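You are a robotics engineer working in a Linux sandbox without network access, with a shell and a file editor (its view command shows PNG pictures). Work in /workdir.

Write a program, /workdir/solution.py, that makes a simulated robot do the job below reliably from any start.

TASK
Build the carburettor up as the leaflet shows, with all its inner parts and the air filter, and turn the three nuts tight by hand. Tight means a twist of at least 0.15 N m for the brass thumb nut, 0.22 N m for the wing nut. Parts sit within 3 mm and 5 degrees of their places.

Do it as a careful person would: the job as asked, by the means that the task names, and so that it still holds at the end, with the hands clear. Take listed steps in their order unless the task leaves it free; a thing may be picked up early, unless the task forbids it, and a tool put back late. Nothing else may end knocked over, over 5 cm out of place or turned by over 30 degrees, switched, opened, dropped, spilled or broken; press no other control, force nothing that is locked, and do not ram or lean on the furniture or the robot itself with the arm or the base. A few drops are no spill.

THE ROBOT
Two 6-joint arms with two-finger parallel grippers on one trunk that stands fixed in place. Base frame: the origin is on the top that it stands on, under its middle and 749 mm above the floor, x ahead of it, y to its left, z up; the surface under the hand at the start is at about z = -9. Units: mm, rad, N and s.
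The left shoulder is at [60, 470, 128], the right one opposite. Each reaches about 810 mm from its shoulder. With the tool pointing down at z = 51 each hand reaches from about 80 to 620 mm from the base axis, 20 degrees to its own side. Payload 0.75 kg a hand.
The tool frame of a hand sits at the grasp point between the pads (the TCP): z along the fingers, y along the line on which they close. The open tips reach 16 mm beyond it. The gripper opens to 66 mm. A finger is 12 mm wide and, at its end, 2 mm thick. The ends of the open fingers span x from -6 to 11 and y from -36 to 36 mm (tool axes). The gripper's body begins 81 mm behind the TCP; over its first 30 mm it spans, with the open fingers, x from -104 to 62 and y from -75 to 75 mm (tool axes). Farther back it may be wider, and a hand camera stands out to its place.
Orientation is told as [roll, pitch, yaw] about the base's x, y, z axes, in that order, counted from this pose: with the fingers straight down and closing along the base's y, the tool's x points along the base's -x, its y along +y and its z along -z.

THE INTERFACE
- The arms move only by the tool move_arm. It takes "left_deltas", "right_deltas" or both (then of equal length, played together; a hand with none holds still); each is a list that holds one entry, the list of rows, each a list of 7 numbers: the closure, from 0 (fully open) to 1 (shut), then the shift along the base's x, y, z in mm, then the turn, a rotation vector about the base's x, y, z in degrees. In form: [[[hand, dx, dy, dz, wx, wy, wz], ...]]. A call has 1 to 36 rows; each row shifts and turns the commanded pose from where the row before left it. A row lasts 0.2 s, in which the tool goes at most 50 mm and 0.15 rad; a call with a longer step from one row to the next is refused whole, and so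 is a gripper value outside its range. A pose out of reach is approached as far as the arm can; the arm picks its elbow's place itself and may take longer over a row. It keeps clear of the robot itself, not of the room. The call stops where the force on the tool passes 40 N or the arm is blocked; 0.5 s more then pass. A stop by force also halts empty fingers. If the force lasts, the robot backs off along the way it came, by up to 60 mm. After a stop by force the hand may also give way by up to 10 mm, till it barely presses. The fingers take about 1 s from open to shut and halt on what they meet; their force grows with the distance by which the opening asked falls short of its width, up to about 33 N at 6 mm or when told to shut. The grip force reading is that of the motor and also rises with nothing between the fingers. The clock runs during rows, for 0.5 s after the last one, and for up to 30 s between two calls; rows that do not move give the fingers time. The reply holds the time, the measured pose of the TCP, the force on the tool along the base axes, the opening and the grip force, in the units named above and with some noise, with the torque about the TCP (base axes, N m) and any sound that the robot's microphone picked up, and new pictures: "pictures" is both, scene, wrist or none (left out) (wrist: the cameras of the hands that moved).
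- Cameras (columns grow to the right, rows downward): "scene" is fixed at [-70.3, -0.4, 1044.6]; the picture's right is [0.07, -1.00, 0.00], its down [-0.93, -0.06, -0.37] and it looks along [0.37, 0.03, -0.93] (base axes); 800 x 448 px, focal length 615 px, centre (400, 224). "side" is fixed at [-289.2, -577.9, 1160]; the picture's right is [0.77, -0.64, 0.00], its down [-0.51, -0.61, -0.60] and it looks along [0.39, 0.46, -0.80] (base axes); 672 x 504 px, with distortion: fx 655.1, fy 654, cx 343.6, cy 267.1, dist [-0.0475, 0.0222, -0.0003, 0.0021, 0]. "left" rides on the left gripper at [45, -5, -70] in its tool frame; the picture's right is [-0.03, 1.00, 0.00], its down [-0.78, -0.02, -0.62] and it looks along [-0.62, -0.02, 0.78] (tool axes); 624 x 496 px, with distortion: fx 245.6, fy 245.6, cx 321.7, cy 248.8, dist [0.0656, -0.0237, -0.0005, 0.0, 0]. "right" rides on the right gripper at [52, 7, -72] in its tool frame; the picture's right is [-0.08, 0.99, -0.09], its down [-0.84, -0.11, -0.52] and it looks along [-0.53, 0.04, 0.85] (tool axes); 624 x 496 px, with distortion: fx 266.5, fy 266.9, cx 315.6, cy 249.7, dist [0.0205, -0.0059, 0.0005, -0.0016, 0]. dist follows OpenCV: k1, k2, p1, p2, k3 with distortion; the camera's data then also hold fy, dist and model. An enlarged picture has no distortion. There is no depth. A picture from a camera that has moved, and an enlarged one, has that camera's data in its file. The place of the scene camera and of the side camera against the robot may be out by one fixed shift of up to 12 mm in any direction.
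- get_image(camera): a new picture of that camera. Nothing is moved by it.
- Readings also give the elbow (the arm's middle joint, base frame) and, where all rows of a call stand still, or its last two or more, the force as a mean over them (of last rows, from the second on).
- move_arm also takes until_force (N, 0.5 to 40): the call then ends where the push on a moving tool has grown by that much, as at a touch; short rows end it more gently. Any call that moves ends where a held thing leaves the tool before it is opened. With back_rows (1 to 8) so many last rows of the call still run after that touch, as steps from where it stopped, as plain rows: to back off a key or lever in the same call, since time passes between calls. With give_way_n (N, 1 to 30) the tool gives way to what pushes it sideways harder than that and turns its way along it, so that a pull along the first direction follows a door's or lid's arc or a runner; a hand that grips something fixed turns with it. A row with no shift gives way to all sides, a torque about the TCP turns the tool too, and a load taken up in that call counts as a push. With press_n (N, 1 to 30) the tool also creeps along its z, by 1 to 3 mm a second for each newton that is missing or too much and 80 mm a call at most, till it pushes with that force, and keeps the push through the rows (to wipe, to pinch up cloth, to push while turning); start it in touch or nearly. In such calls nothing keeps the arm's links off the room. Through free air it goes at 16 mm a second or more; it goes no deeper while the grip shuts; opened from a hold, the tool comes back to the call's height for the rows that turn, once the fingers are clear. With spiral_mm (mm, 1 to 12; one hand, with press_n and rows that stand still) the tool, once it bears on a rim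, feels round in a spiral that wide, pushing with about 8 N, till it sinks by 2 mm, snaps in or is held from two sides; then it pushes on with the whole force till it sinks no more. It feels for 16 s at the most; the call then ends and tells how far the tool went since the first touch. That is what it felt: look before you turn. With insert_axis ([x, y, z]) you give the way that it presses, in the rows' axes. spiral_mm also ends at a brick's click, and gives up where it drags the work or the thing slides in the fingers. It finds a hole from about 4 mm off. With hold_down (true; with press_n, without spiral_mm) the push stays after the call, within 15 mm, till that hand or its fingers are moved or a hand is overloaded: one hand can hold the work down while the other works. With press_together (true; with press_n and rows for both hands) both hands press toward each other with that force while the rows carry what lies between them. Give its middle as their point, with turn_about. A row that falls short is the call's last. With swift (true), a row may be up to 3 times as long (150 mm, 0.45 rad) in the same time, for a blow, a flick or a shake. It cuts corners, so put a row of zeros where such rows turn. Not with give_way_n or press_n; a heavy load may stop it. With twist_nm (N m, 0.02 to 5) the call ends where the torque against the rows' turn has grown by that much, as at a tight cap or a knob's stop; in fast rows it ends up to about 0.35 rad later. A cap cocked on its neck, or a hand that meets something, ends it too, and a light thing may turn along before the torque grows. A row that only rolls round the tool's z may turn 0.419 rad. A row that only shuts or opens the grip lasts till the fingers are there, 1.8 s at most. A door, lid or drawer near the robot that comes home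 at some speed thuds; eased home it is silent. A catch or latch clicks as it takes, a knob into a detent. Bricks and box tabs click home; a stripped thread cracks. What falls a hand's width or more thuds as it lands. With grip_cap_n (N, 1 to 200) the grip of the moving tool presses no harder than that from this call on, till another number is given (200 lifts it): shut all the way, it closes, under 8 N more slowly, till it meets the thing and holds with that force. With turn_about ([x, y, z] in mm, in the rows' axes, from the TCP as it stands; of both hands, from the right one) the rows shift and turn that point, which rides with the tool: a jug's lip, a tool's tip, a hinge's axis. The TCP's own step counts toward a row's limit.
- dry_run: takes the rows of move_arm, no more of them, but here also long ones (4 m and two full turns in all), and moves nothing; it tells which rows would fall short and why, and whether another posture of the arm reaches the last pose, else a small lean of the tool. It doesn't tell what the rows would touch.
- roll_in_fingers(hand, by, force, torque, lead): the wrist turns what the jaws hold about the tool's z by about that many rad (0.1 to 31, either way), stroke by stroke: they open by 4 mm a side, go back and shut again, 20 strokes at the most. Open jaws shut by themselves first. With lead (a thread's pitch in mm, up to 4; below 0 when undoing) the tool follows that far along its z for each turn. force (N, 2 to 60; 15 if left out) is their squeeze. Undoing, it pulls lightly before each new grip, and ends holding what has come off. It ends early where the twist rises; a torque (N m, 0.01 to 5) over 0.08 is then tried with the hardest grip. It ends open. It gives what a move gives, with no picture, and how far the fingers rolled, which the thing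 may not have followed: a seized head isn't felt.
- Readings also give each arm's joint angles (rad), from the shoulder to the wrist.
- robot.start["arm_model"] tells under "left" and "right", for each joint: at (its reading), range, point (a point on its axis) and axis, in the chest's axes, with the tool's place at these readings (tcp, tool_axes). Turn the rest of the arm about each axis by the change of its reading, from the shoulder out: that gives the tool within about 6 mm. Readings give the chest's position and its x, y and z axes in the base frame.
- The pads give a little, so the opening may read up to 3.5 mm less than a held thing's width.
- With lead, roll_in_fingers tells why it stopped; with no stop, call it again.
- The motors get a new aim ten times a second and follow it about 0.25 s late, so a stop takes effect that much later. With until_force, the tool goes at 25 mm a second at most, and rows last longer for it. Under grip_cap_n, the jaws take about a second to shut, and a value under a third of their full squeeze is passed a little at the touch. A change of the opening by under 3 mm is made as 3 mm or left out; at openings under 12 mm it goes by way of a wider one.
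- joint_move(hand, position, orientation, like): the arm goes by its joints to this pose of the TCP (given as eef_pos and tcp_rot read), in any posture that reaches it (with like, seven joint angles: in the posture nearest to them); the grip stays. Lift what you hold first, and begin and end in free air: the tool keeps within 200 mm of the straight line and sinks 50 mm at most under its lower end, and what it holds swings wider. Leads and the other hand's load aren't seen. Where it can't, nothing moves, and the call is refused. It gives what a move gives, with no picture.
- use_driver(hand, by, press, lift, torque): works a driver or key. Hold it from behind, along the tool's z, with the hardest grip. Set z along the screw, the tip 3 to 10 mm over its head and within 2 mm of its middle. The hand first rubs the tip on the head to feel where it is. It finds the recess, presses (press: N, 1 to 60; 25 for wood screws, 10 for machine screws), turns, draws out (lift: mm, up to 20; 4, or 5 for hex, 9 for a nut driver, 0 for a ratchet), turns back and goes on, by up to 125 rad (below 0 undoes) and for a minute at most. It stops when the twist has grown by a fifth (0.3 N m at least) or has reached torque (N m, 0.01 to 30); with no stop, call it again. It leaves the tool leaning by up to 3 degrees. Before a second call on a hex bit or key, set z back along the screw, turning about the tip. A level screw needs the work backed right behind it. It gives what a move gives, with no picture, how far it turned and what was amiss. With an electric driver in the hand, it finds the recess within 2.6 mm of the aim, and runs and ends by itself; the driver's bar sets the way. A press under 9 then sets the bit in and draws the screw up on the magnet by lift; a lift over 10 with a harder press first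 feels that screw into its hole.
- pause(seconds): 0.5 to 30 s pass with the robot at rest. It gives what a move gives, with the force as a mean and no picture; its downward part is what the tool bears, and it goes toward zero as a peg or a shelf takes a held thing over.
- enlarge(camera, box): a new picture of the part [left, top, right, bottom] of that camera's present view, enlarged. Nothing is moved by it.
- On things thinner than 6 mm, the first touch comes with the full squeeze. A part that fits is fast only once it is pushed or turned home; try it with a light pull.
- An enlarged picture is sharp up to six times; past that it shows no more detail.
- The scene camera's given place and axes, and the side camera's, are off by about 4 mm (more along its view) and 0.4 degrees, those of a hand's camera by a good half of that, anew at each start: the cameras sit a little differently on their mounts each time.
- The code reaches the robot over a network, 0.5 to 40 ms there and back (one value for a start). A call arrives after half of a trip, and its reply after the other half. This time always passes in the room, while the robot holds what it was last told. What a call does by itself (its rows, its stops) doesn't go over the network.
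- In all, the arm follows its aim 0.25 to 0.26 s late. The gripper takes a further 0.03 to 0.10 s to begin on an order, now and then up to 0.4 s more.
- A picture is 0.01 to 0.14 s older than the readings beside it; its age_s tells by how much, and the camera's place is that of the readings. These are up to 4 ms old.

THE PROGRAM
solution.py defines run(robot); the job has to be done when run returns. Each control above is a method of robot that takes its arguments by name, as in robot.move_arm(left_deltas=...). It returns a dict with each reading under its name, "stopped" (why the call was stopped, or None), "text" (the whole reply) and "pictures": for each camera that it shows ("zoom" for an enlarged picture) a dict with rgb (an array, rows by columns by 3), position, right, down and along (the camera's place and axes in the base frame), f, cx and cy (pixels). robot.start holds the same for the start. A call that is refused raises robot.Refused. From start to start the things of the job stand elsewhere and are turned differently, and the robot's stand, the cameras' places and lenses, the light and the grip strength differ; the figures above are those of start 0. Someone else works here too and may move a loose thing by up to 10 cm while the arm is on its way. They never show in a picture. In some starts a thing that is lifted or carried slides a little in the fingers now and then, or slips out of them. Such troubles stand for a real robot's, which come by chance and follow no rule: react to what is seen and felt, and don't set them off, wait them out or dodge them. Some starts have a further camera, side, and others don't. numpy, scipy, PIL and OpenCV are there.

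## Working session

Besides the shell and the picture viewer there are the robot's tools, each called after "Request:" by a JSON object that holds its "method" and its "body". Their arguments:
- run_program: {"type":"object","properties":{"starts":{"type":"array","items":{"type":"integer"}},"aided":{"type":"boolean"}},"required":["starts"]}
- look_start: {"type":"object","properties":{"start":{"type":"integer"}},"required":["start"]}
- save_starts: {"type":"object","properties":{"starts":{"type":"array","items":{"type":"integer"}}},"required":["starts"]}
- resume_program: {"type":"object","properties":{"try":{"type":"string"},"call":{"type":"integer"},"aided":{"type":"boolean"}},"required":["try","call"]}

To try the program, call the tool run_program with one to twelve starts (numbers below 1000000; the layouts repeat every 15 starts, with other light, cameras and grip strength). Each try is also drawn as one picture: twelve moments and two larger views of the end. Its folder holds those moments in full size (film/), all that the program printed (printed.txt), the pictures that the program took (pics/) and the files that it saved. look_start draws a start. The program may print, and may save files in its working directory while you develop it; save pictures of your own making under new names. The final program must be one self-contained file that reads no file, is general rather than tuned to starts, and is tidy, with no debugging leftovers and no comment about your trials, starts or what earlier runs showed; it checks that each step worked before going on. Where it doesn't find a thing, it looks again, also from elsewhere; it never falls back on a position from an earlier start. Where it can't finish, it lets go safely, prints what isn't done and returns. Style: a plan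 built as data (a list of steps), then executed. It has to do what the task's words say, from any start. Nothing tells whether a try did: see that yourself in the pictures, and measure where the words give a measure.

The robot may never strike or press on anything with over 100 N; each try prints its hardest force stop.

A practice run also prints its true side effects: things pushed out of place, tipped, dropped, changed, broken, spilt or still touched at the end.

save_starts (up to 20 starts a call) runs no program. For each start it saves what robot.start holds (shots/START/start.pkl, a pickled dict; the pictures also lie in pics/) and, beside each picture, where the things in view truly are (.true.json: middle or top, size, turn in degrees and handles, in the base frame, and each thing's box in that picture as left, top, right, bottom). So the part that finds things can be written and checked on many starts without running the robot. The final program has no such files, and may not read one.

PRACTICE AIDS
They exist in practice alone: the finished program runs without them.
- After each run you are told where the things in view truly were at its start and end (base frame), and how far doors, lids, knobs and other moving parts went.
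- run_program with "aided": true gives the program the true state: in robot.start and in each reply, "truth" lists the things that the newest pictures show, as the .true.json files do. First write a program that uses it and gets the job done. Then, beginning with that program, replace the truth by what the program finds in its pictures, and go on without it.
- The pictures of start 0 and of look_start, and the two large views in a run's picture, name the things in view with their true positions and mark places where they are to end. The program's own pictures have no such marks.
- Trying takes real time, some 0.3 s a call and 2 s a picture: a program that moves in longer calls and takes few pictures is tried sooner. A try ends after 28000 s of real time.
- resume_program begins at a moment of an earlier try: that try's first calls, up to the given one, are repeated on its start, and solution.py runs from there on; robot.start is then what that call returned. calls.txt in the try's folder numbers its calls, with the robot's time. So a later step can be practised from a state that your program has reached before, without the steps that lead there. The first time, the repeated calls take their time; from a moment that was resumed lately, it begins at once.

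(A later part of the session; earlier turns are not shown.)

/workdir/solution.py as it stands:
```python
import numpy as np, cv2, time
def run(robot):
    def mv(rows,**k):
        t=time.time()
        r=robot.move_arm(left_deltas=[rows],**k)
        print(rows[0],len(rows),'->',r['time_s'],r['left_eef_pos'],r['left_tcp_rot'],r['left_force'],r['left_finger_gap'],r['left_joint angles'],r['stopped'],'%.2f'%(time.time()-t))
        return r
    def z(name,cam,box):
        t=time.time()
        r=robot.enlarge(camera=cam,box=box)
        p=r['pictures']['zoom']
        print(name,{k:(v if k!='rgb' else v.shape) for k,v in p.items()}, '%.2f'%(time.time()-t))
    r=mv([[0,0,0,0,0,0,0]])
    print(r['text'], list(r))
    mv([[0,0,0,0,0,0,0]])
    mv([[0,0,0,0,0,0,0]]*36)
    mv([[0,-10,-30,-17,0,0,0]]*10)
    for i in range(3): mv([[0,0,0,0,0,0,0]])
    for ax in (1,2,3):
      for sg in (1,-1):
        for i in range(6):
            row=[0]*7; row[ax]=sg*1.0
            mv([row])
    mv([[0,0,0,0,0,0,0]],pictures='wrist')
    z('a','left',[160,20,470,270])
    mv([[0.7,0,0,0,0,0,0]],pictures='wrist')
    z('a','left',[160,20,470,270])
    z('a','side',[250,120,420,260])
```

View /workdir/v/a.png

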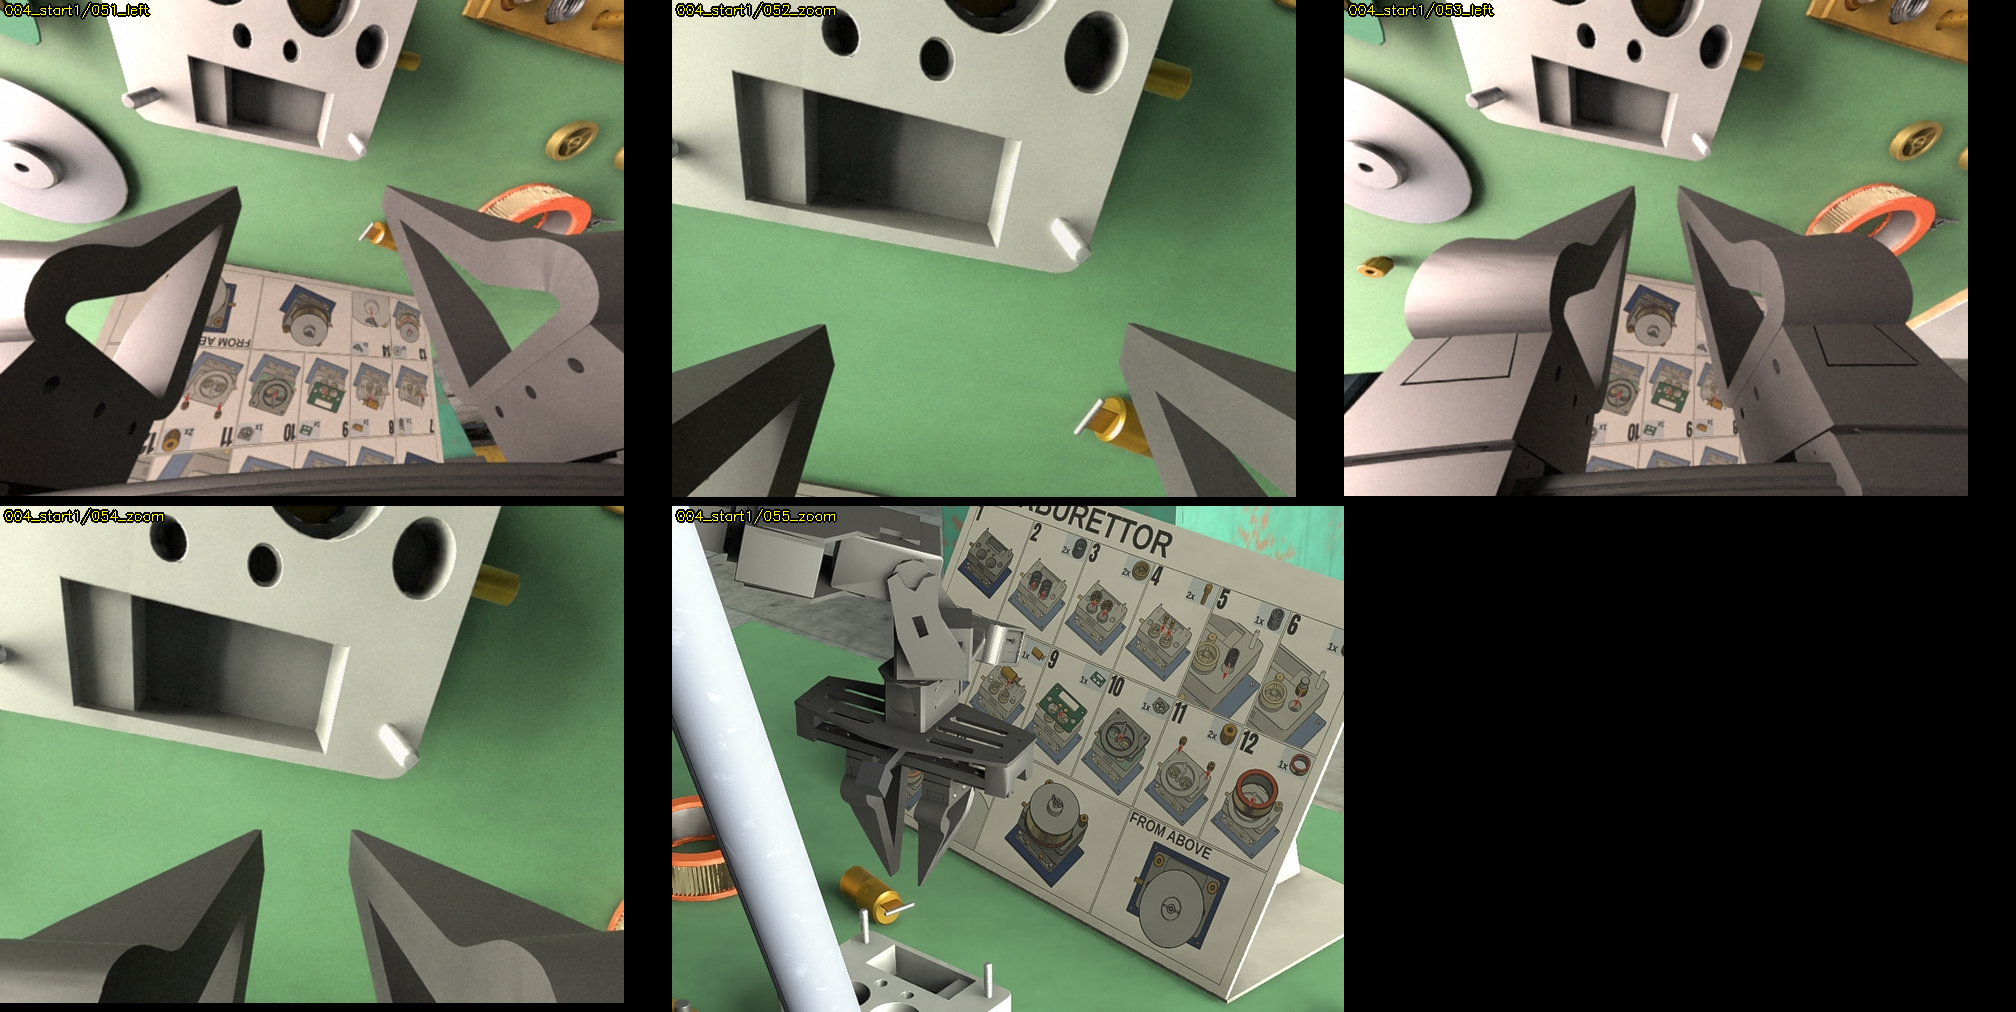

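```bash
cd /workdir; mkdir -p dev; cat > dev/kin0.py <<'E'
import numpy as np, cv2, time, pickle
from scipy.spatial.transform import Rotation as Rot
R0=np.diag([-1.,1,-1])
SH={'left':np.array([60,470,128.]),'right':np.array([60,-470,128.])}
M=np.array([[0,0,1.],[0,1,0],[-1,0,0]])
def rot(v): return Rot.from_rotvec(v).as_matrix()
def rv(R): return Rot.from_matrix(R).as_rotvec()
def Rx(a): return rot([a,0,0])
def Ry(a): return rot([0,a,0])
def Rz(a): return rot([0,0,a])
def fk(side,q):
    R=Rz(q[0])@Ry(q[1]); p=SH[side]+R@[59.55,0,300]
    R=R@Ry(q[2]); p=p+R@[300,0,0]
    R=R@Rx(q[3])@Ry(q[4])@Rx(q[5])
    return p+R@[199.8,0,0],R@M
def ik(side,p,R):
    w=p-199.8*R[:,2]-SH[side]
    q0=np.arctan2(w[1],w[0]); r=np.hypot(w[0],w[1]); d=np.hypot(r,w[2])
    a=np.hypot(59.55,300); b=300
    if d>a+b-1: return None
    el=np.arctan2(w[2],r)
    ua=el+np.arccos((a*a+d*d-b*b)/(2*a*d)); fa=el-np.arccos((b*b+d*d-a*a)/(2*b*d))
    q1=np.arctan2(300,59.55)-ua; q2=-fa-q1
    W=(Rz(q0)@Ry(q1+q2)).T@R@M.T
    return np.r_[q0,q1,q2,Rot.from_matrix(W).as_euler('XYX')]
def pose(r,side): return np.array(r[side+'_eef_pos']),Rot.from_euler('xyz',r[side+'_tcp_rot']).as_matrix()@R0
class Bot:
    def __init__(s,robot):
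        s.robot=robot; s.r=robot.start; s.cmd={k:pose(s.r,k) for k in SH}; s.g={k:0 for k in SH}; s.log=[]
    def rows(s,side,poses):
        out=[]
        for p,R in poses:
            p0,R1=s.cmd[side]
            out.append([float(x) for x in [s.g[side],*(p-p0),*np.degrees(rv(R@R1.T))]]); s.cmd[side]=(p,R)
        return out
    def send(s,d,**k):
        s.r=s.robot.move_arm(**{side+'_deltas':[s.rows(side,ps)] for side,ps in d.items()},**k)
        if s.r['stopped']: print('STOP',s.r['stopped'])
        s.log.append(dict(cmd=dict(s.cmd),r={a:b for a,b in s.r.items() if a!='pictures'}))
        return s.r
    def go(s,side,p,R,step=25,rest=1,**k):
        p=np.array(p,float); p0,R1=s.cmd[side]; w=rv(R@R1.T)
        n=int(max(np.linalg.norm(p-p0)/step,np.linalg.norm(w)/0.14))+1
        ps=[(p0+(p-p0)*t,rot(w*t)@R1) for t in np.arange(1,n+1)/n]+[(p,R)]*rest
        while ps:
            s.send({side:ps[:36]},**k); ps=ps[36:]
        return s.r
    def pic(s,cam,box=None,tag=''):
        r=s.robot.enlarge(camera=cam,box=[int(b) for b in box]) if box is not None else s.robot.get_image(camera=cam)
        p=dict(r['pictures']['zoom' if box is not None else cam])
        name='p%03d_%s_%s.png'%(len(s.log),cam,tag)
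        cv2.imwrite(name,p.pop('rgb')[:,:,::-1])
        s.log.append(dict(pic=p,name=name,cam=cam,tag=tag,r={a:b for a,b in s.r.items() if a!='pictures'},truth=r.get('truth')))
        return p
    def zoom(s,cam,P,rad,tag=''):
        c=s.robot.start['pictures'][cam]; H,W=c['rgb'].shape[:2]
        A=np.array([c['right'],c['down'],c['along']]); o=np.array(c['position'])
        if cam in SH:
            p0,R1=pose(s.robot.start,cam); p,R=pose(s.r,cam); D=R@R1.T
            A=A@D.T; o=p+D@(o-p0)
        v=A@(np.array(P)-o); u=c['f']*v[:2]/v[2]+[c['cx'],c['cy']]
        h=min(max(c['f']*rad/v[2],H/12),H/2); w=h*W/H
        u=np.clip(u,[w,h],[W-w,H-h])
        return s.pic(cam,[u[0]-w,u[1]-h,u[0]+w,u[1]+h],tag)
    def save(s): pickle.dump(s.log,open('log.pkl','wb'))
E
cat dev/kin0.py > solution.py; cat >> solution.py <<'E'
def run(robot):
    b=Bot(robot); rng=np.random.default_rng(0)
    b.go('right',[300,-300,200],R0); b.go('right',[300,-250,80],R0)
    b.go('left',[280,90,200],R0); b.go('left',[280,90,140],R0)
    q0={k:ik(k,*b.cmd[k]) for k in SH}; d={k:np.zeros(6) for k in SH}; sg={k:np.ones(6) for k in SH}
    for i in range(160):
        for k in SH:
            flip=(rng.random(6)<0.12)|(d[k]*sg[k]>0.03)
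            sg[k][flip]*=-1
            d[k]=d[k]+sg[k]*np.exp(rng.uniform(np.log(0.0007),np.log(0.015),6))
        b.send({k:[fk(k,q0[k]+d[k])]*(1 if i<60 else 3) for k in SH})
    b.save()
E
```

```text
(no output)
```

Request:
{"method": "run_program", "body": {"starts": [0,5,23]}}

```text
start 0: the program ran to its end; ended at 163 s after 164 calls; force stops 0; side effects: none; picture: runs/005_start0/film.png
truly, at the start (base frame, mm): brass emulsion tube middle [250.0, 320.0, 13.0], turned -96.0 degrees; brass emulsion tube middle [246.0, 284.0, 13.0], turned -96.0 degrees; pump spring middle [242.0, 246.0, 3.0], turned -96.0 degrees; pump plunger middle [239.0, 209.0, 5.0], turned -96.0 degrees; fuel strainer middle [256.0, 412.0, 9.0], turned -95.0 degrees; grey choke tube middle [326.0, 205.0, 6.0], turned -94.0 degrees; grey choke tube middle [323.0, 267.0, 6.0], turned -100.0 degrees; booster venturi middle [333.0, 342.0, -2.0], turned -91.0 degrees; booster venturi middle [368.0, 430.0, -2.0], turned -94.0 degrees; brass float middle [421.0, 176.0, 6.0], turned -69.0 degrees; green gasket middle [228.0, -121.0, 2.0], turned -96.0 degrees; top cover middle [166.0, -316.0, 28.0], turned -118.0 degrees; filter element middle [445.0, 308.0, 10.0], turned -109.0 degrees; filter lid middle [408.0, -123.0, -1.0], turned -79.0 degrees; brass thumb nut middle [423.0, -258.0, 0.0], turned -90.0 degrees; brass thumb nut middle [378.0, -329.0, 0.0], turned -124.0 degrees
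truly, at the end (base frame, mm): brass emulsion tube middle [250.0, 320.0, 13.0], turned -96.0 degrees; brass emulsion tube middle [246.0, 284.0, 13.0], turned -96.0 degrees; pump spring middle [242.0, 246.0, 3.0], turned -96.0 degrees; pump plunger middle [239.0, 209.0, 5.0], turned -96.0 degrees; fuel strainer middle [256.0, 412.0, 9.0], turned -95.0 degrees; grey choke tube middle [326.0, 205.0, 6.0], turned -94.0 degrees; grey choke tube middle [323.0, 267.0, 6.0], turned -100.0 degrees; booster venturi middle [333.0, 342.0, -2.0], turned -91.0 degrees; booster venturi middle [368.0, 430.0, -2.0], turned -94.0 degrees; brass float middle [421.0, 176.0, 6.0], turned -69.0 degrees; green gasket middle [228.0, -121.0, 2.0], turned -96.0 degrees; top cover middle [166.0, -316.0, 28.0], turned -118.0 degrees; filter element middle [445.0, 308.0, 10.0], turned -109.0 degrees; filter lid middle [408.0, -123.0, -1.0], turned -79.0 degrees; brass thumb nut middle [423.0, -258.0, 0.0], turned -90.0 degrees; brass thumb nut middle [378.0, -329.0, 0.0], turned -124.0 degrees

start 5: the program ran to its end; ended at 167 s after 164 calls; force stops 0; side effects: none; picture: runs/005_start5/film.png
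truly, at the start (base frame, mm): brass emulsion tube middle [257.0, 306.0, 20.0], turned -97.0 degrees; brass emulsion tube middle [253.0, 273.0, 20.0], turned -97.0 degrees; pump spring middle [249.0, 237.0, 10.0], turned -97.0 degrees; pump plunger middle [244.0, 202.0, 12.0], turned -97.0 degrees; fuel strainer middle [148.0, 377.0, 15.0], turned -124.0 degrees; grey choke tube middle [379.0, 66.0, 13.0], turned -69.0 degrees; grey choke tube middle [301.0, 188.0, 13.0], turned -82.0 degrees; booster venturi middle [310.0, 328.0, 6.0], turned -97.0 degrees; booster venturi middle [190.0, 352.0, 6.0], turned -100.0 degrees; brass float middle [402.0, 159.0, 13.0], turned -76.0 degrees; green gasket middle [227.0, -131.0, 10.0], turned -99.0 degrees; top cover middle [199.0, -334.0, 34.0], turned -80.0 degrees; filter element middle [411.0, 278.0, 16.0], turned -97.0 degrees; filter lid middle [370.0, -124.0, 6.0], turned -99.0 degrees; brass thumb nut middle [418.0, -222.0, 7.0], turned -83.0 degrees; brass thumb nut middle [337.0, -317.0, 7.0], turned -117.0 degrees
truly, at the end (base frame, mm): brass emulsion tube middle [257.0, 306.0, 20.0], turned -97.0 degrees; brass emulsion tube middle [253.0, 273.0, 20.0], turned -97.0 degrees; pump spring middle [249.0, 237.0, 10.0], turned -97.0 degrees; pump plunger middle [244.0, 202.0, 12.0], turned -97.0 degrees; fuel strainer middle [148.0, 377.0, 15.0], turned -124.0 degrees; grey choke tube middle [379.0, 66.0, 13.0], turned -69.0 degrees; grey choke tube middle [301.0, 188.0, 13.0], turned -82.0 degrees; booster venturi middle [310.0, 328.0, 6.0], turned -97.0 degrees; booster venturi middle [190.0, 352.0, 6.0], turned -100.0 degrees; brass float middle [402.0, 159.0, 13.0], turned -76.0 degrees; green gasket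 middle [227.0, -131.0, 10.0], turned -99.0 degrees; top cover middle [259.0, -400.0, 34.0], turned -79.0 degrees; filter element middle [411.0, 278.0, 16.0], turned -97.0 degrees; filter lid middle [370.0, -124.0, 6.0], turned -99.0 degrees; brass thumb nut middle [418.0, -222.0, 7.0], turned -83.0 degrees; brass thumb nut middle [337.0, -317.0, 7.0], turned -117.0 degrees

start 23: the program ran to its end; ended at 164 s after 164 calls; force stops 0; side effects: none; picture: runs/005_start23/film.png
truly, at the start (base frame, mm): brass emulsion tube middle [213.0, 313.0, 14.0], turned -90.0 degrees; brass emulsion tube middle [213.0, 279.0, 14.0], turned -90.0 degrees; pump spring middle [214.0, 243.0, 4.0], turned -90.0 degrees; pump plunger middle [214.0, 207.0, 6.0], turned -90.0 degrees; fuel strainer middle [92.0, 273.0, 10.0], turned -121.0 degrees; grey choke tube middle [370.0, 113.0, 7.0], turned -69.0 degrees; grey choke tube middle [168.0, 152.0, 7.0], turned -71.0 degrees; booster venturi middle [268.0, 340.0, 0.0], turned -89.0 degrees; booster venturi middle [298.0, 427.0, 0.0], turned -88.0 degrees; brass float middle [398.0, 217.0, 7.0], turned -60.0 degrees; green gasket middle [240.0, -125.0, 4.0], turned -90.0 degrees; top cover middle [198.0, -305.0, 29.0], turned -56.0 degrees; filter element middle [410.0, 362.0, 11.0], turned -125.0 degrees; filter lid middle [433.0, -88.0, 1.0], turned -83.0 degrees; brass thumb nut middle [335.0, -178.0, 2.0], turned -82.0 degrees; brass thumb nut middle [364.0, -217.0, 2.0], turned -70.0 degrees
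truly, at the end (base frame, mm): brass emulsion tube middle [213.0, 313.0, 14.0], turned -90.0 degrees; brass emulsion tube middle [213.0, 279.0, 14.0], turned -90.0 degrees; pump spring middle [214.0, 243.0, 4.0], turned -90.0 degrees; pump plunger middle [214.0, 207.0, 6.0], turned -90.0 degrees; fuel strainer middle [92.0, 273.0, 10.0], turned -121.0 degrees; grey choke tube middle [370.0, 113.0, 7.0], turned -69.0 degrees; grey choke tube middle [168.0, 152.0, 7.0], turned -71.0 degrees; booster venturi middle [268.0, 340.0, 0.0], turned -89.0 degrees; booster venturi middle [298.0, 427.0, 0.0], turned -88.0 degrees; brass float middle [398.0, 217.0, 7.0], turned -60.0 degrees; green gasket middle [240.0, -125.0, 4.0], turned -90.0 degrees; top cover middle [198.0, -305.0, 29.0], turned -56.0 degrees; filter element middle [410.0, 362.0, 11.0], turned -125.0 degrees; filter lid middle [433.0, -88.0, 1.0], turned -83.0 degrees; brass thumb nut middle [335.0, -178.0, 2.0], turned -82.0 degrees; brass thumb nut middle [364.0, -217.0, 2.0], turned -70.0 degrees
```

```bash
cd /workdir; python3 -c "import matplotlib" ; cat > dev/plot.py <<'E'
import numpy as np,cv2
COL=[(200,0,0),(0,0,220),(0,150,0),(0,140,220),(160,0,160),(0,0,0)]
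def plot(series,title='',w=330,h=260,line=True):
    m=np.full((h,w,3),255,np.uint8)
    X=np.concatenate([s[0] for s in series]);Y=np.concatenate([s[1] for s in series])
    x0,x1,y0,y1=X.min(),X.max(),Y.min(),Y.max()
    for k,(x,y) in enumerate(series):
        P=np.c_[40+(np.array(x)-x0)/(x1-x0+1e-12)*(w-50),h-20-(np.array(y)-y0)/(y1-y0+1e-12)*(h-40)].round().astype(np.int32)
        if line: cv2.polylines(m,[P],False,tuple(int(150+c*.4) for c in COL[k%6]),1,cv2.LINE_AA)
        for p in P: cv2.circle(m,tuple(map(int,p)),2,COL[k%6],-1)
    for t,p in((title,(45,12)),('%.4g'%y1,(0,25)),('%.4g'%y0,(0,h-22)),('%.4g'%x0,(35,h-4)),('%.4g'%x1,(w-50,h-4))): cv2.putText(m,t,p,0,.38,(0,0,0),1,cv2.LINE_AA)
    return m
def sheet(rows,name='a'): cv2.imwrite('/workdir/v/%s.png'%name,np.vstack([np.hstack(r) for r in rows]))
E
cd dev; python3 -c "
from kin0 import *; from plot import *
rows=[]
for st in (0,5,23):
  L=pickle.load(open(f'../runs/005_start{st}/log.pkl','rb'))[4:]
  for k in SH:
    c=np.array([ik(k,*l['cmd'][k]) for l in L])*1e3; q=np.array([ik(k,*pose(l['r'],k)) for l in L])*1e3
    rows.append([plot([(c[:60,j]-c[0,j],(c-q)[:60,j]),(c[60:,j]-c[0,j],(c-q)[60:,j])],f'{st} {k} j{j}') for j in range(6)])
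sheet(rows)
"
```

```text
Traceback (most recent call last):
  File "<string>", line 1, in <module>
    import matplotlib
ModuleNotFoundError: No module named 'matplotlib'
```

View /workdir/v/a.png

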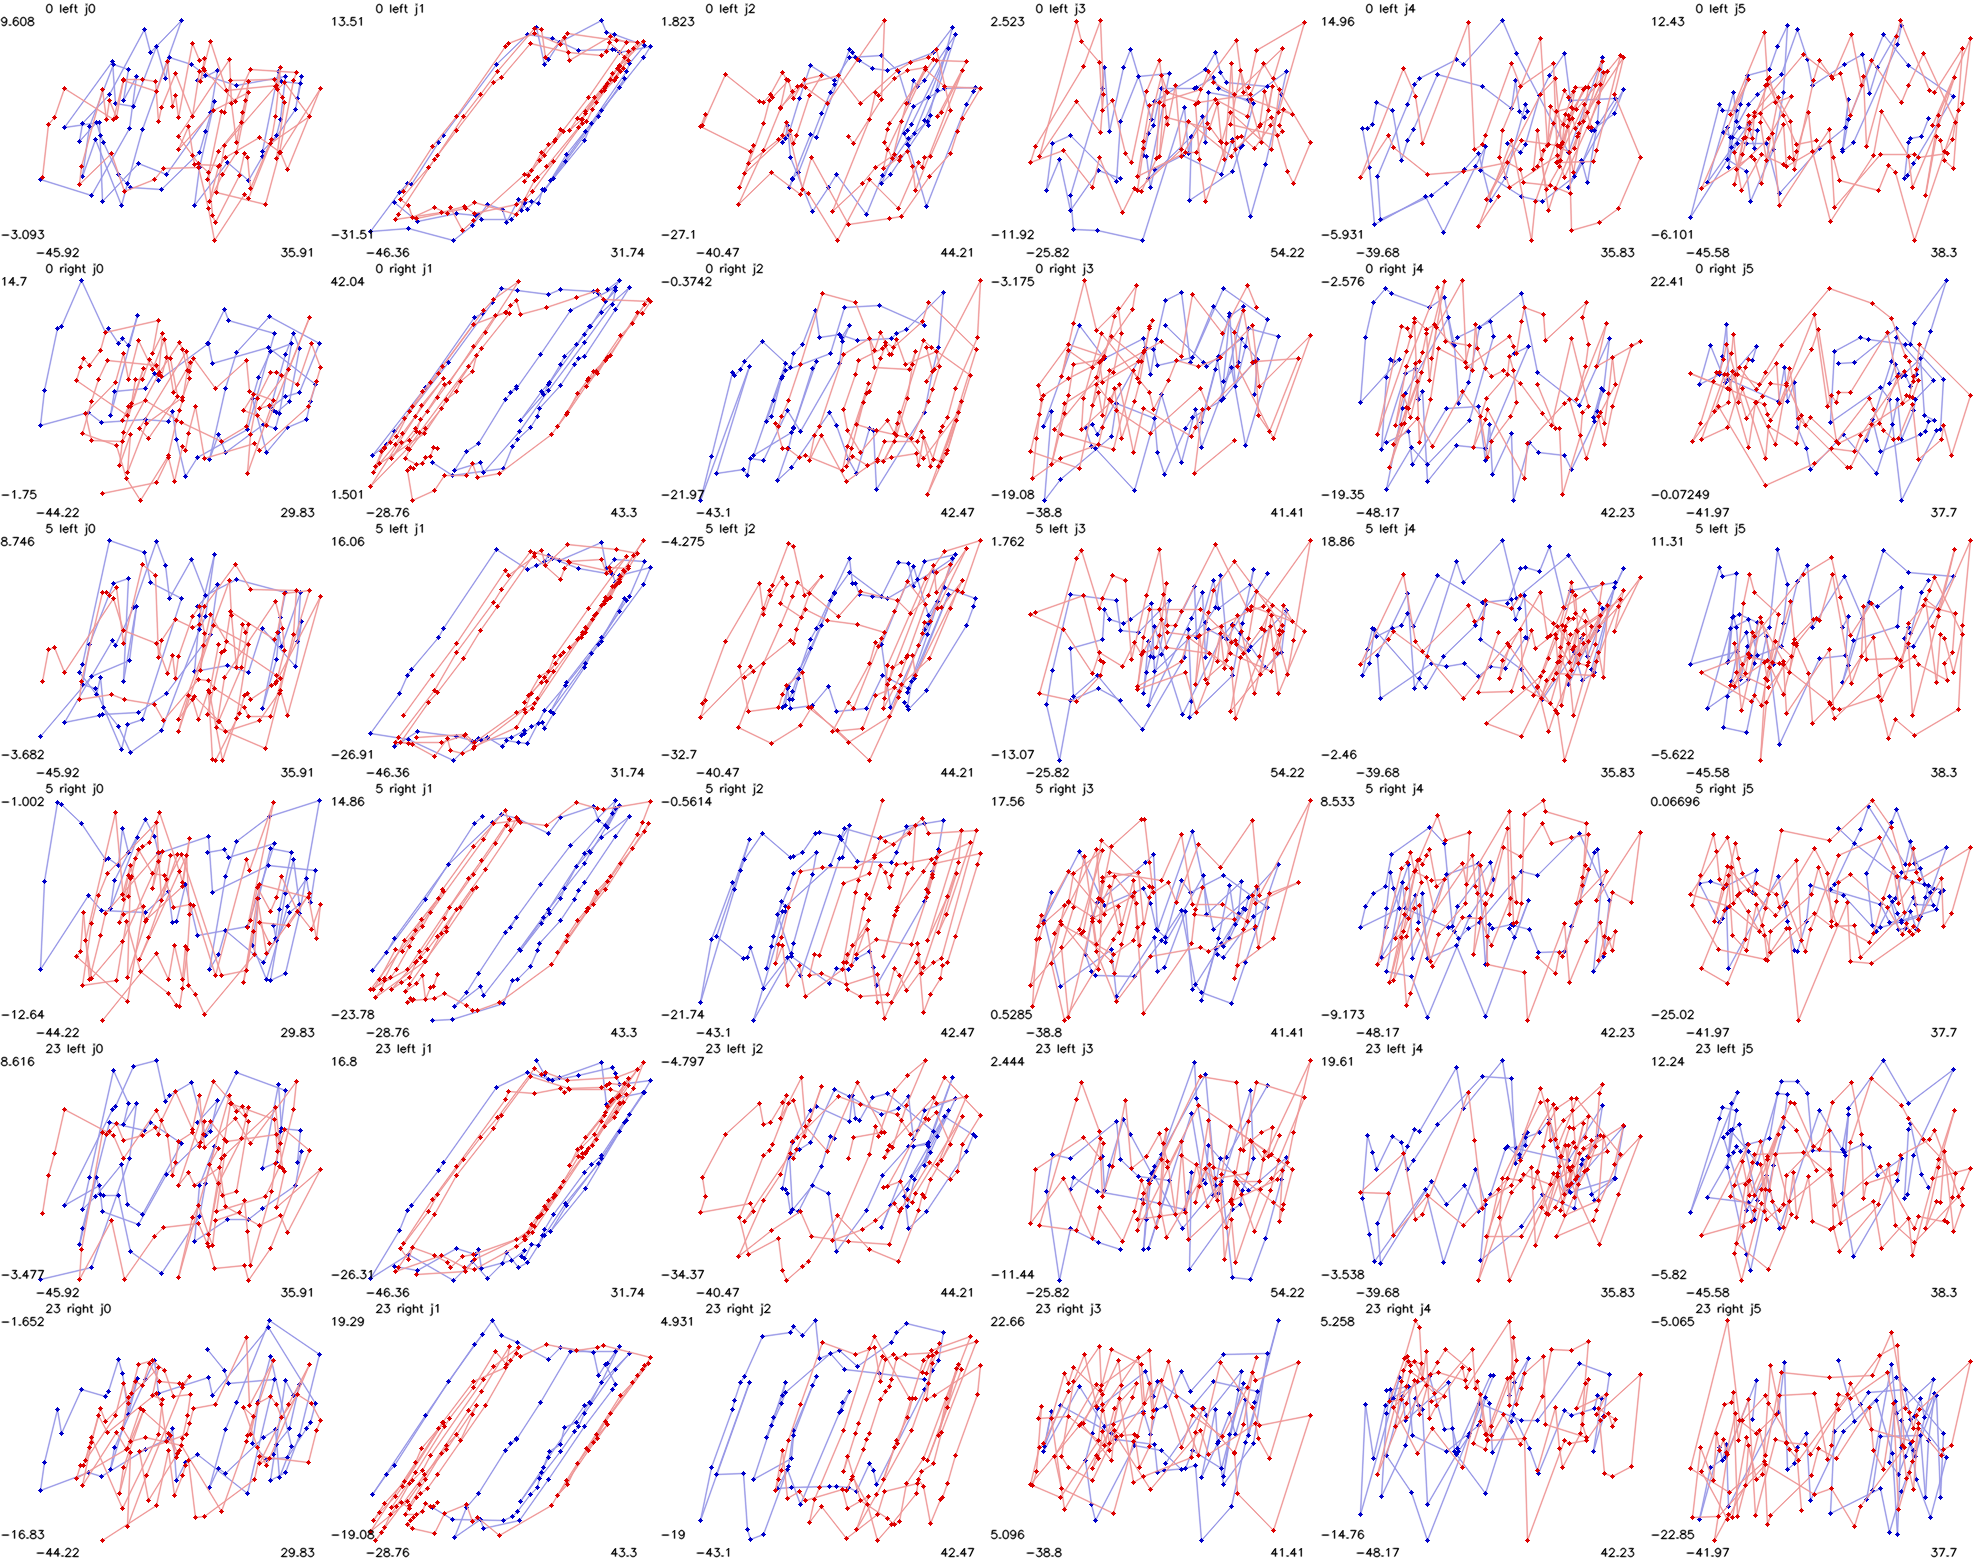

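```bash
cd /workdir/dev; python3 -c "
from kin0 import *; from plot import *
np.set_printoptions(precision=1,suppress=True,linewidth=200)
L=pickle.load(open(f'../runs/005_start5/log.pkl','rb'))[4:]
k='left'
c=np.array([ik(k,*l['cmd'][k]) for l in L])*1e3; q=np.array([ik(k,*pose(l['r'],k)) for l in L])*1e3
J=np.array([l['r'][k+'_joint angles'] for l in L])[:,[0,1,3,4,5,6]]*[-1,1,1,-1,1,-1]*1e3-[0,0,np.pi/2*1e3,0,0,0]
print((q-J).mean(0),(q-J).std(0))
e=c-J; e-=(e.max(0)+e.min(0))/2
for i in range(61,100): print(c[i]-c[i-1],J[i]-J[i-1],e[i])
"
```

```text
[-0.2 -0.2 -0.2  0.8 -0.1 -1.1] [0.7 0.7 1.  0.9 1.  1.1]
[ 1.7  8.2 -1.2 -2.2 -5.3 11.5] [0. 0. 0. 0. 2. 5.] [ 0.2 -4.4 -5.9 -3.3 -5.8  8.1]
[  1.7   6.5  -5.8 -11.9  -7.3  -2.3] [  0.   0.  -5. -12.  -9.   4.] [ 1.9  2.1 -6.6 -3.1 -4.1  1.8]
[ 2.9 13.8 -4.  -2.4 -0.9 -1.3] [ 5.  0.  0. -5. -7.  5.] [ -0.2  15.9 -10.7  -0.6   2.   -4.4]
[ 14.3   0.8  -9.1  -1.2  -3.4 -13.2] [ 10.   0.  -7.   0.  -2. -10.] [  4.1  16.7 -12.8  -1.7   0.5  -7.6]
[  2.9   7.4  11.3  -2.3 -11.9  -5.6] [ 6.  7.  0. -4. -5. -6.] [ 1.  17.  -1.5 -0.1 -6.3 -7.3]
[  9.8   7.3   1.9 -12.2  -9.8  -2.3] [ 10.  11.   0. -12. -14.  -3.] [ 0.7 13.3  0.4 -0.3 -2.1 -6.6]
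[ 3.1  1.   0.8 -2.  -9.1 -3. ] [  5.   0.  -2.  -3. -11.  -5.] [-1.1 14.3  3.1  0.7 -0.2 -4.5]
[  1.5   1.4   4.8   1.   -1.3 -11.5] [  0.   0.   2.   0.  -1. -11.] [ 0.4 15.7  5.9  1.7 -0.5 -5.1]
[ 0.8 11.3  4.1  0.8 -7.5 -1.9] [ 2. 12.  2.  0. -6. -1.] [-0.8 15.   8.   2.5 -2.1 -5.9]
[ 0.9  4.5  5.5 -1.9 11.6 -1.1] [ 0.  2.  7.  1.  2. -6.] [ 0.1 17.5  6.5 -0.4  7.5 -1.1]
[  4.1 -10.6  -5.8  -0.9   3.1 -12.9] [ 2.  0.  0.  0. 11. -8.] [ 2.2  7.   0.7 -1.3 -0.4 -5.9]
[ 1.9 -9.3 -1.7 -4.3  2.1 -1. ] [ 2.  0.  0. -5.  3. -6.] [ 2.1 -2.4 -1.  -0.6 -1.3 -0.9]
[ 1.5 -1.7 -2.5 -2.1 12.5 -5.1] [ 3.  0.  0. -3.  7.  0.] [ 0.6 -4.1 -3.5  0.3  4.2 -6. ]
[-1.  -2.5 -2.4 -3.2  1.5 -1.9] [0. 0. 0. 0. 4. 0.] [-0.4 -6.6 -5.9 -3.   1.7 -7.9]
[ 0.9 -4.2  0.7 -6.6  2.2  1.6] [ 0.  0.  0. -9.  1. -1.] [  0.5 -10.9  -5.2  -0.6   2.8  -5.3]
[ 2.1  1.2  0.8 -1.9  0.8  1.2] [ 0.  0.  0.  0. -1.  0.] [ 2.6 -9.6 -4.4 -2.5  4.7 -4.1]
[ 4.5  3.5 13.1 -8.3  6.8  1.7] [  5.   0.   0. -10.   7.   0.] [ 2.1 -6.1  8.7 -0.8  4.5 -2.4]
[14.6  3.8  0.9 -9.5  2.6  4.9] [ 18.   0.   3. -13.   1.   5.] [-1.3 -2.3  6.7  2.7  6.1 -2.5]
[ 1.2  1.5  9.2  1.4  8.9 -6.8] [ 0.  0.  4.  4. 13. -5.] [-0.1 -0.8 11.9  0.1  2.  -4.3]
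[-1.4  0.8 -8.7 13.8  1.  -9.8] [ 0.  0.  0. 10.  1. -9.] [-1.4  0.   3.1  3.8  2.  -5.1]
[-1.4 -5.3  1.   4.8  4.   2.1] [-2.  0.  0. 11.  6. -5.] [-0.8 -5.3  4.1 -2.4  0.1  2. ]
[-6.1 -3.7  6.4  0.8  1.2  1.9] [-5.  0.  1.  0.  0.  0.] [-1.9 -9.   9.5 -1.6  1.2  3.9]
[ -0.9  -1.9 -14.   -0.8  11.7   1.6] [0. 0. 0. 0. 6. 3.] [ -2.8 -10.9  -4.5  -2.4   6.9   2.5]
[ -0.9 -14.3  -0.9  -6.9  -6.3   7.1] [-2. -5. -5. -5.  2.  7.] [ -1.7 -20.1  -0.5  -4.3  -1.3   2.7]
[ -1.4  -3.   -1.6 -10.5  -0.8  -5.1] [  0.  -2.  -2. -11.   0.   2.] [ -3.1 -21.2  -0.1  -3.7  -2.2  -4.4]
[ -6.9  -3.2  -2.1  10.7 -10.1  -2.3] [ -5.  -5.   0.   4. -10.  -4.] [ -5.  -19.4  -2.2   2.9  -2.3  -2.7]
[-1.  -1.1 -5.2  1.4  7.7 -0.9] [ 0. -4.  0.  0.  0.  2.] [ -6.  -16.4  -7.5   4.3   5.4  -5.6]
[ -1.2  -3.5   1.4   5.2   1.8 -14.9] [ -5.   0.  -3.   7.   5. -17.] [ -2.2 -19.9  -3.1   2.5   2.1  -3.4]
[-2.7 -6.2 11.5  0.8 -0.8 14. ] [-2. -9.  0.  1.  0. 10.] [ -2.9 -17.1   8.4   2.3   1.4   0.6]
[-1.7 -0.9  5.8  2.9  5.  -5.4] [-2.  0.  2.  0.  2. -2.] [ -2.7 -18.1  12.2   5.1   4.4  -2.8]
[-4.2 -2.4 10.8  3.8 -0.9 10.2] [-3. -3. 10.  4.  5.  9.] [ -3.9 -17.5  13.    4.9  -1.5  -1.6]
[14.8  7.8 -5.5  1.6 -1.3  0.9] [ 7.  2.  0.  9. -2.  2.] [  3.9 -11.6   7.5  -2.5  -0.8  -2.7]
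[ 0.7  2.5 -1.4  4.3 -9.2  6.8] [1. 0. 0. 0. 0. 2.] [  3.6  -9.2   6.1   1.9 -10.    2.1]
[ 1.4  7.3 -2.2  3.6 -2.1  1.2] [ 6.  0.  0.  0. -7.  3.] [-1.  -1.9  3.9  5.4 -5.   0.3]
[  1.7   4.9  -6.4   2.4 -12.9   5.8] [  0.   0.   0.   6. -19.   5.] [ 0.7  3.  -2.4  1.9  1.1  1.1]
[ 0.9  4.6 -8.5  2.1 -2.8  1.8] [ 0.  0. -5.  2.  0.  2.] [ 1.6  7.6 -5.9  2.  -1.7  0.8]
[ 1.1 10.3 -3.5  1.8  0.9  4. ] [ 1.  0. -2.  2.  0.  0.] [ 1.7 17.9 -7.4  1.9 -0.8  4.8]
[ -2.3   2.1 -12.5   9.7  10.2   5.6] [ 0.  1. -9.  5.  4. 12.] [ -0.6  19.  -10.9   6.6   5.3  -1.7]
[ -6.5   0.9 -11.1   9.    2.    3. ] [ -3.   4. -13.  14.   7.   2.] [-4.1 15.9 -9.   1.6  0.3 -0.6]
```

```bash
cd /workdir/dev; python3 -c "
from kin0 import *; from plot import *
np.set_printoptions(precision=2,suppress=True,linewidth=200)
rows=[]
for st in (0,5,23):
  L=pickle.load(open(f'../runs/005_start{st}/log.pkl','rb'))[4:]
  for k in SH:
    c=np.array([ik(k,*l['cmd'][k]) for l in L])*1e3; q=np.array([ik(k,*pose(l['r'],k)) for l in L])*1e3
    P=[];D=[]
    for j in range(6):
        best=None
        for d in np.arange(0,25,.25):
            x=c[0,j]; p=[]
            for v in c[:,j]: x=np.clip(x,v-d,v+d); p.append(x)
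            r=(q[:,j]-p)[10:]
            if best is None or r.std()<best[0]: best=(r.std(),d,np.array(p)+r.mean())
        P.append(best[2]); D.append(best[:2])
    P=np.array(P).T
    E=np.array([fk(k,a/1e3)[0]-fk(k,b/1e3)[0] for a,b in zip(q,P)])[10:]@Rz(c[0,0]/1e3)
    print(st,k,np.array(D).T.ravel(),'cart',E.std(0),'ac',[np.corrcoef(E[1:,i],E[:-1,i])[0,1].round(2) for i in range(3)])
    r=(q-P)[10:]
    if st==5: print(np.corrcoef(r.T))
    rows.append([plot([(np.arange(len(r)),r[:,j])],f'{st} {k} j{j}') for j in range(6)])
sheet(rows[:4])
"
```

```text
0 left [ 1.33  1.87  3.15  2.08  2.93  2.62  2.5  17.25  6.5   2.25  3.75  3.25] cart [0.69 0.47 0.88] ac [np.float64(0.54), np.float64(0.42), np.float64(0.59)]
0 right [ 1.81  1.55  2.24  2.36  2.57  3.68  2.75 16.25  5.25  3.    3.25  1.75] cart [0.74 0.49 0.68] ac [np.float64(0.52), np.float64(0.46), np.float64(0.69)]
5 left [ 1.73  1.86  3.21  2.04  2.97  2.66  2.5  17.5   7.5   1.75  2.5   2.25] cart [0.79 0.62 1.08] ac [np.float64(0.62), np.float64(0.51), np.float64(0.76)]
[[ 1.    0.02  0.1  -0.57 -0.07  0.43]
 [ 0.02  1.   -0.23  0.04 -0.08  0.08]
 [ 0.1  -0.23  1.   -0.13 -0.46  0.21]
 [-0.57  0.04 -0.13  1.   -0.07 -0.33]
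 [-0.07 -0.08 -0.46 -0.07  1.   -0.13]
 [ 0.43  0.08  0.21 -0.33 -0.13  1.  ]]
5 right [ 1.98  1.31  2.08  2.4   2.71  3.55  2.   16.    5.75  2.5   3.25  2.25] cart [0.71 0.54 0.59] ac [np.float64(0.5), np.float64(0.5), np.float64(0.61)]
[[ 1.    0.07 -0.21 -0.53  0.06  0.64]
 [ 0.07  1.   -0.26  0.02 -0.02  0.05]
 [-0.21 -0.26  1.   -0.06 -0.38 -0.11]
 [-0.53  0.02 -0.06  1.    0.02 -0.49]
 [ 0.06 -0.02 -0.38  0.02  1.    0.07]
 [ 0.64  0.05 -0.11 -0.49  0.07  1.  ]]
23 left [ 1.56  2.    3.33  2.14  3.36  3.    2.75 17.75  7.75  2.    3.5   2.5 ] cart [0.75 0.58 0.89] ac [np.float64(0.53), np.float64(0.54), np.float64(0.59)]
23 right [ 1.86  1.79  2.22  2.32  3.11  3.16  2.5  14.5   7.5   2.5   2.    1.75] cart [0.65 0.54 0.67] ac [np.float64(0.34), np.float64(0.43), np.float64(0.74)]
```

View /workdir/v/a.png

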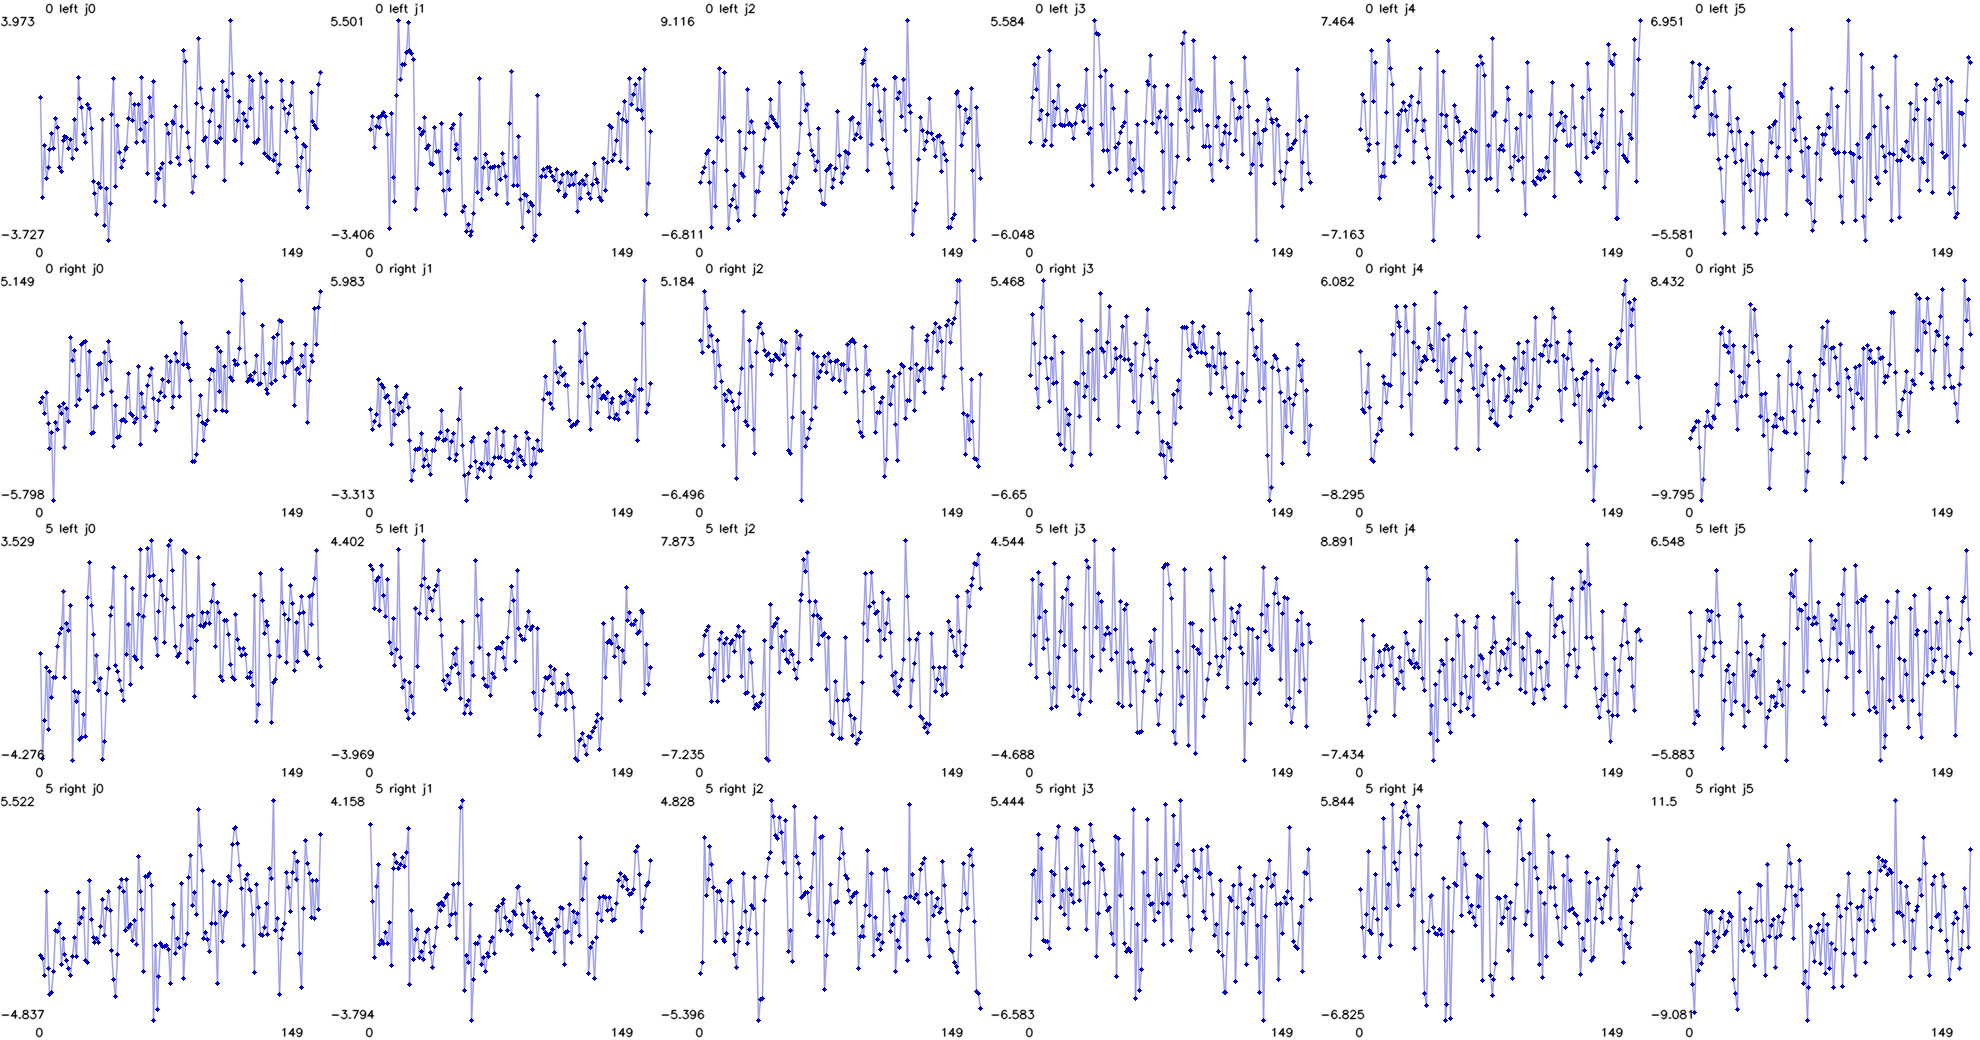

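```bash
cd /workdir; cat dev/kin0.py > solution.py; cat >> solution.py <<'E'
def run(robot):
    b=Bot(robot); rng=np.random.default_rng(0)
    T={t['name']:t for t in (robot.start['truth']['things'] if isinstance(robot.start['truth'],dict) else robot.start['truth'])}
    pl=T['pump plunger']; yaw=np.radians(pl['yaw']); B=np.array(pl['centre'])+Rz(yaw)@[148,55,45]
    b.go('right',[300,-470,250],R0); b.go('left',[300,560,250],R0)
    for cam in('scene','side'):
        b.pic(cam,None,'all')
        b.zoom(cam,B,85,'body')
        for n,t in T.items(): b.zoom(cam,t['centre'],max(t['size'])*.62,n.split()[-1] if 'tube' not in n else n.split()[1])
    for n,t in T.items():
        side='left' if t['centre'][1]>0 else 'right'; c=np.array(t['centre']); top=t['foot_top_z'][1]; big=max(t['size'])
        tag=n.split()[-1] if 'tube' not in n else n.split()[1]
        b.go(side,[*b.cmd[side][0][:2],160],R0); b.go(side,[c[0],c[1],160],R0)
        for y,fw,up in((0,10,40+big*.6),(90,-25,45+big*.3),(-90,-25,45+big*.3)):
            R=Rz(np.radians(y))
            b.go(side,np.r_[c[:2],max(top+up,75)]+R@[fw-big*.3,0,0],R@R0,rest=2)
            b.zoom(side,c,big*.6+15,tag)
        b.go(side,[*b.cmd[side][0][:2],160],b.cmd[side][1])
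    b.go('right',[300,-400,200],R0)
    for side in SH:
        n=0
        while n<(36 if side=='left' else 20):
            R=rot(np.r_[rng.normal(0,.05 if n%2 else .25,2),0])@Rz(rng.uniform(-1.9,1.9))@R0
            a=np.radians(rng.uniform(20,42)); d=rng.uniform(170,330)
            p=B-R@(np.array([48,0,-72])+d*np.array([-np.sin(a),rng.uniform(-.3,.3),np.cos(a)]))
            q=ik(side,p,R)
            if a>np.radians(28) or q is None or p[2]<115 or p[0]>350 or p[0]<130 or q[4]>2.1 or q[2]<-1.1: continue
            b.go(side,p,R,rest=2); b.zoom(side,B,105,'cal'); n+=1
        b.go(side,[300,400 if side=='left' else -400,200],R0)
        for g in(0,.5,1):
            b.g[side]=g; b.go(side,*b.cmd[side],rest=6); b.pic(side,None,'fing')
            b.zoom(side,pose(b.r,side)[0],40,'fing')
    b.save()
E
```

```text
(no output)
```

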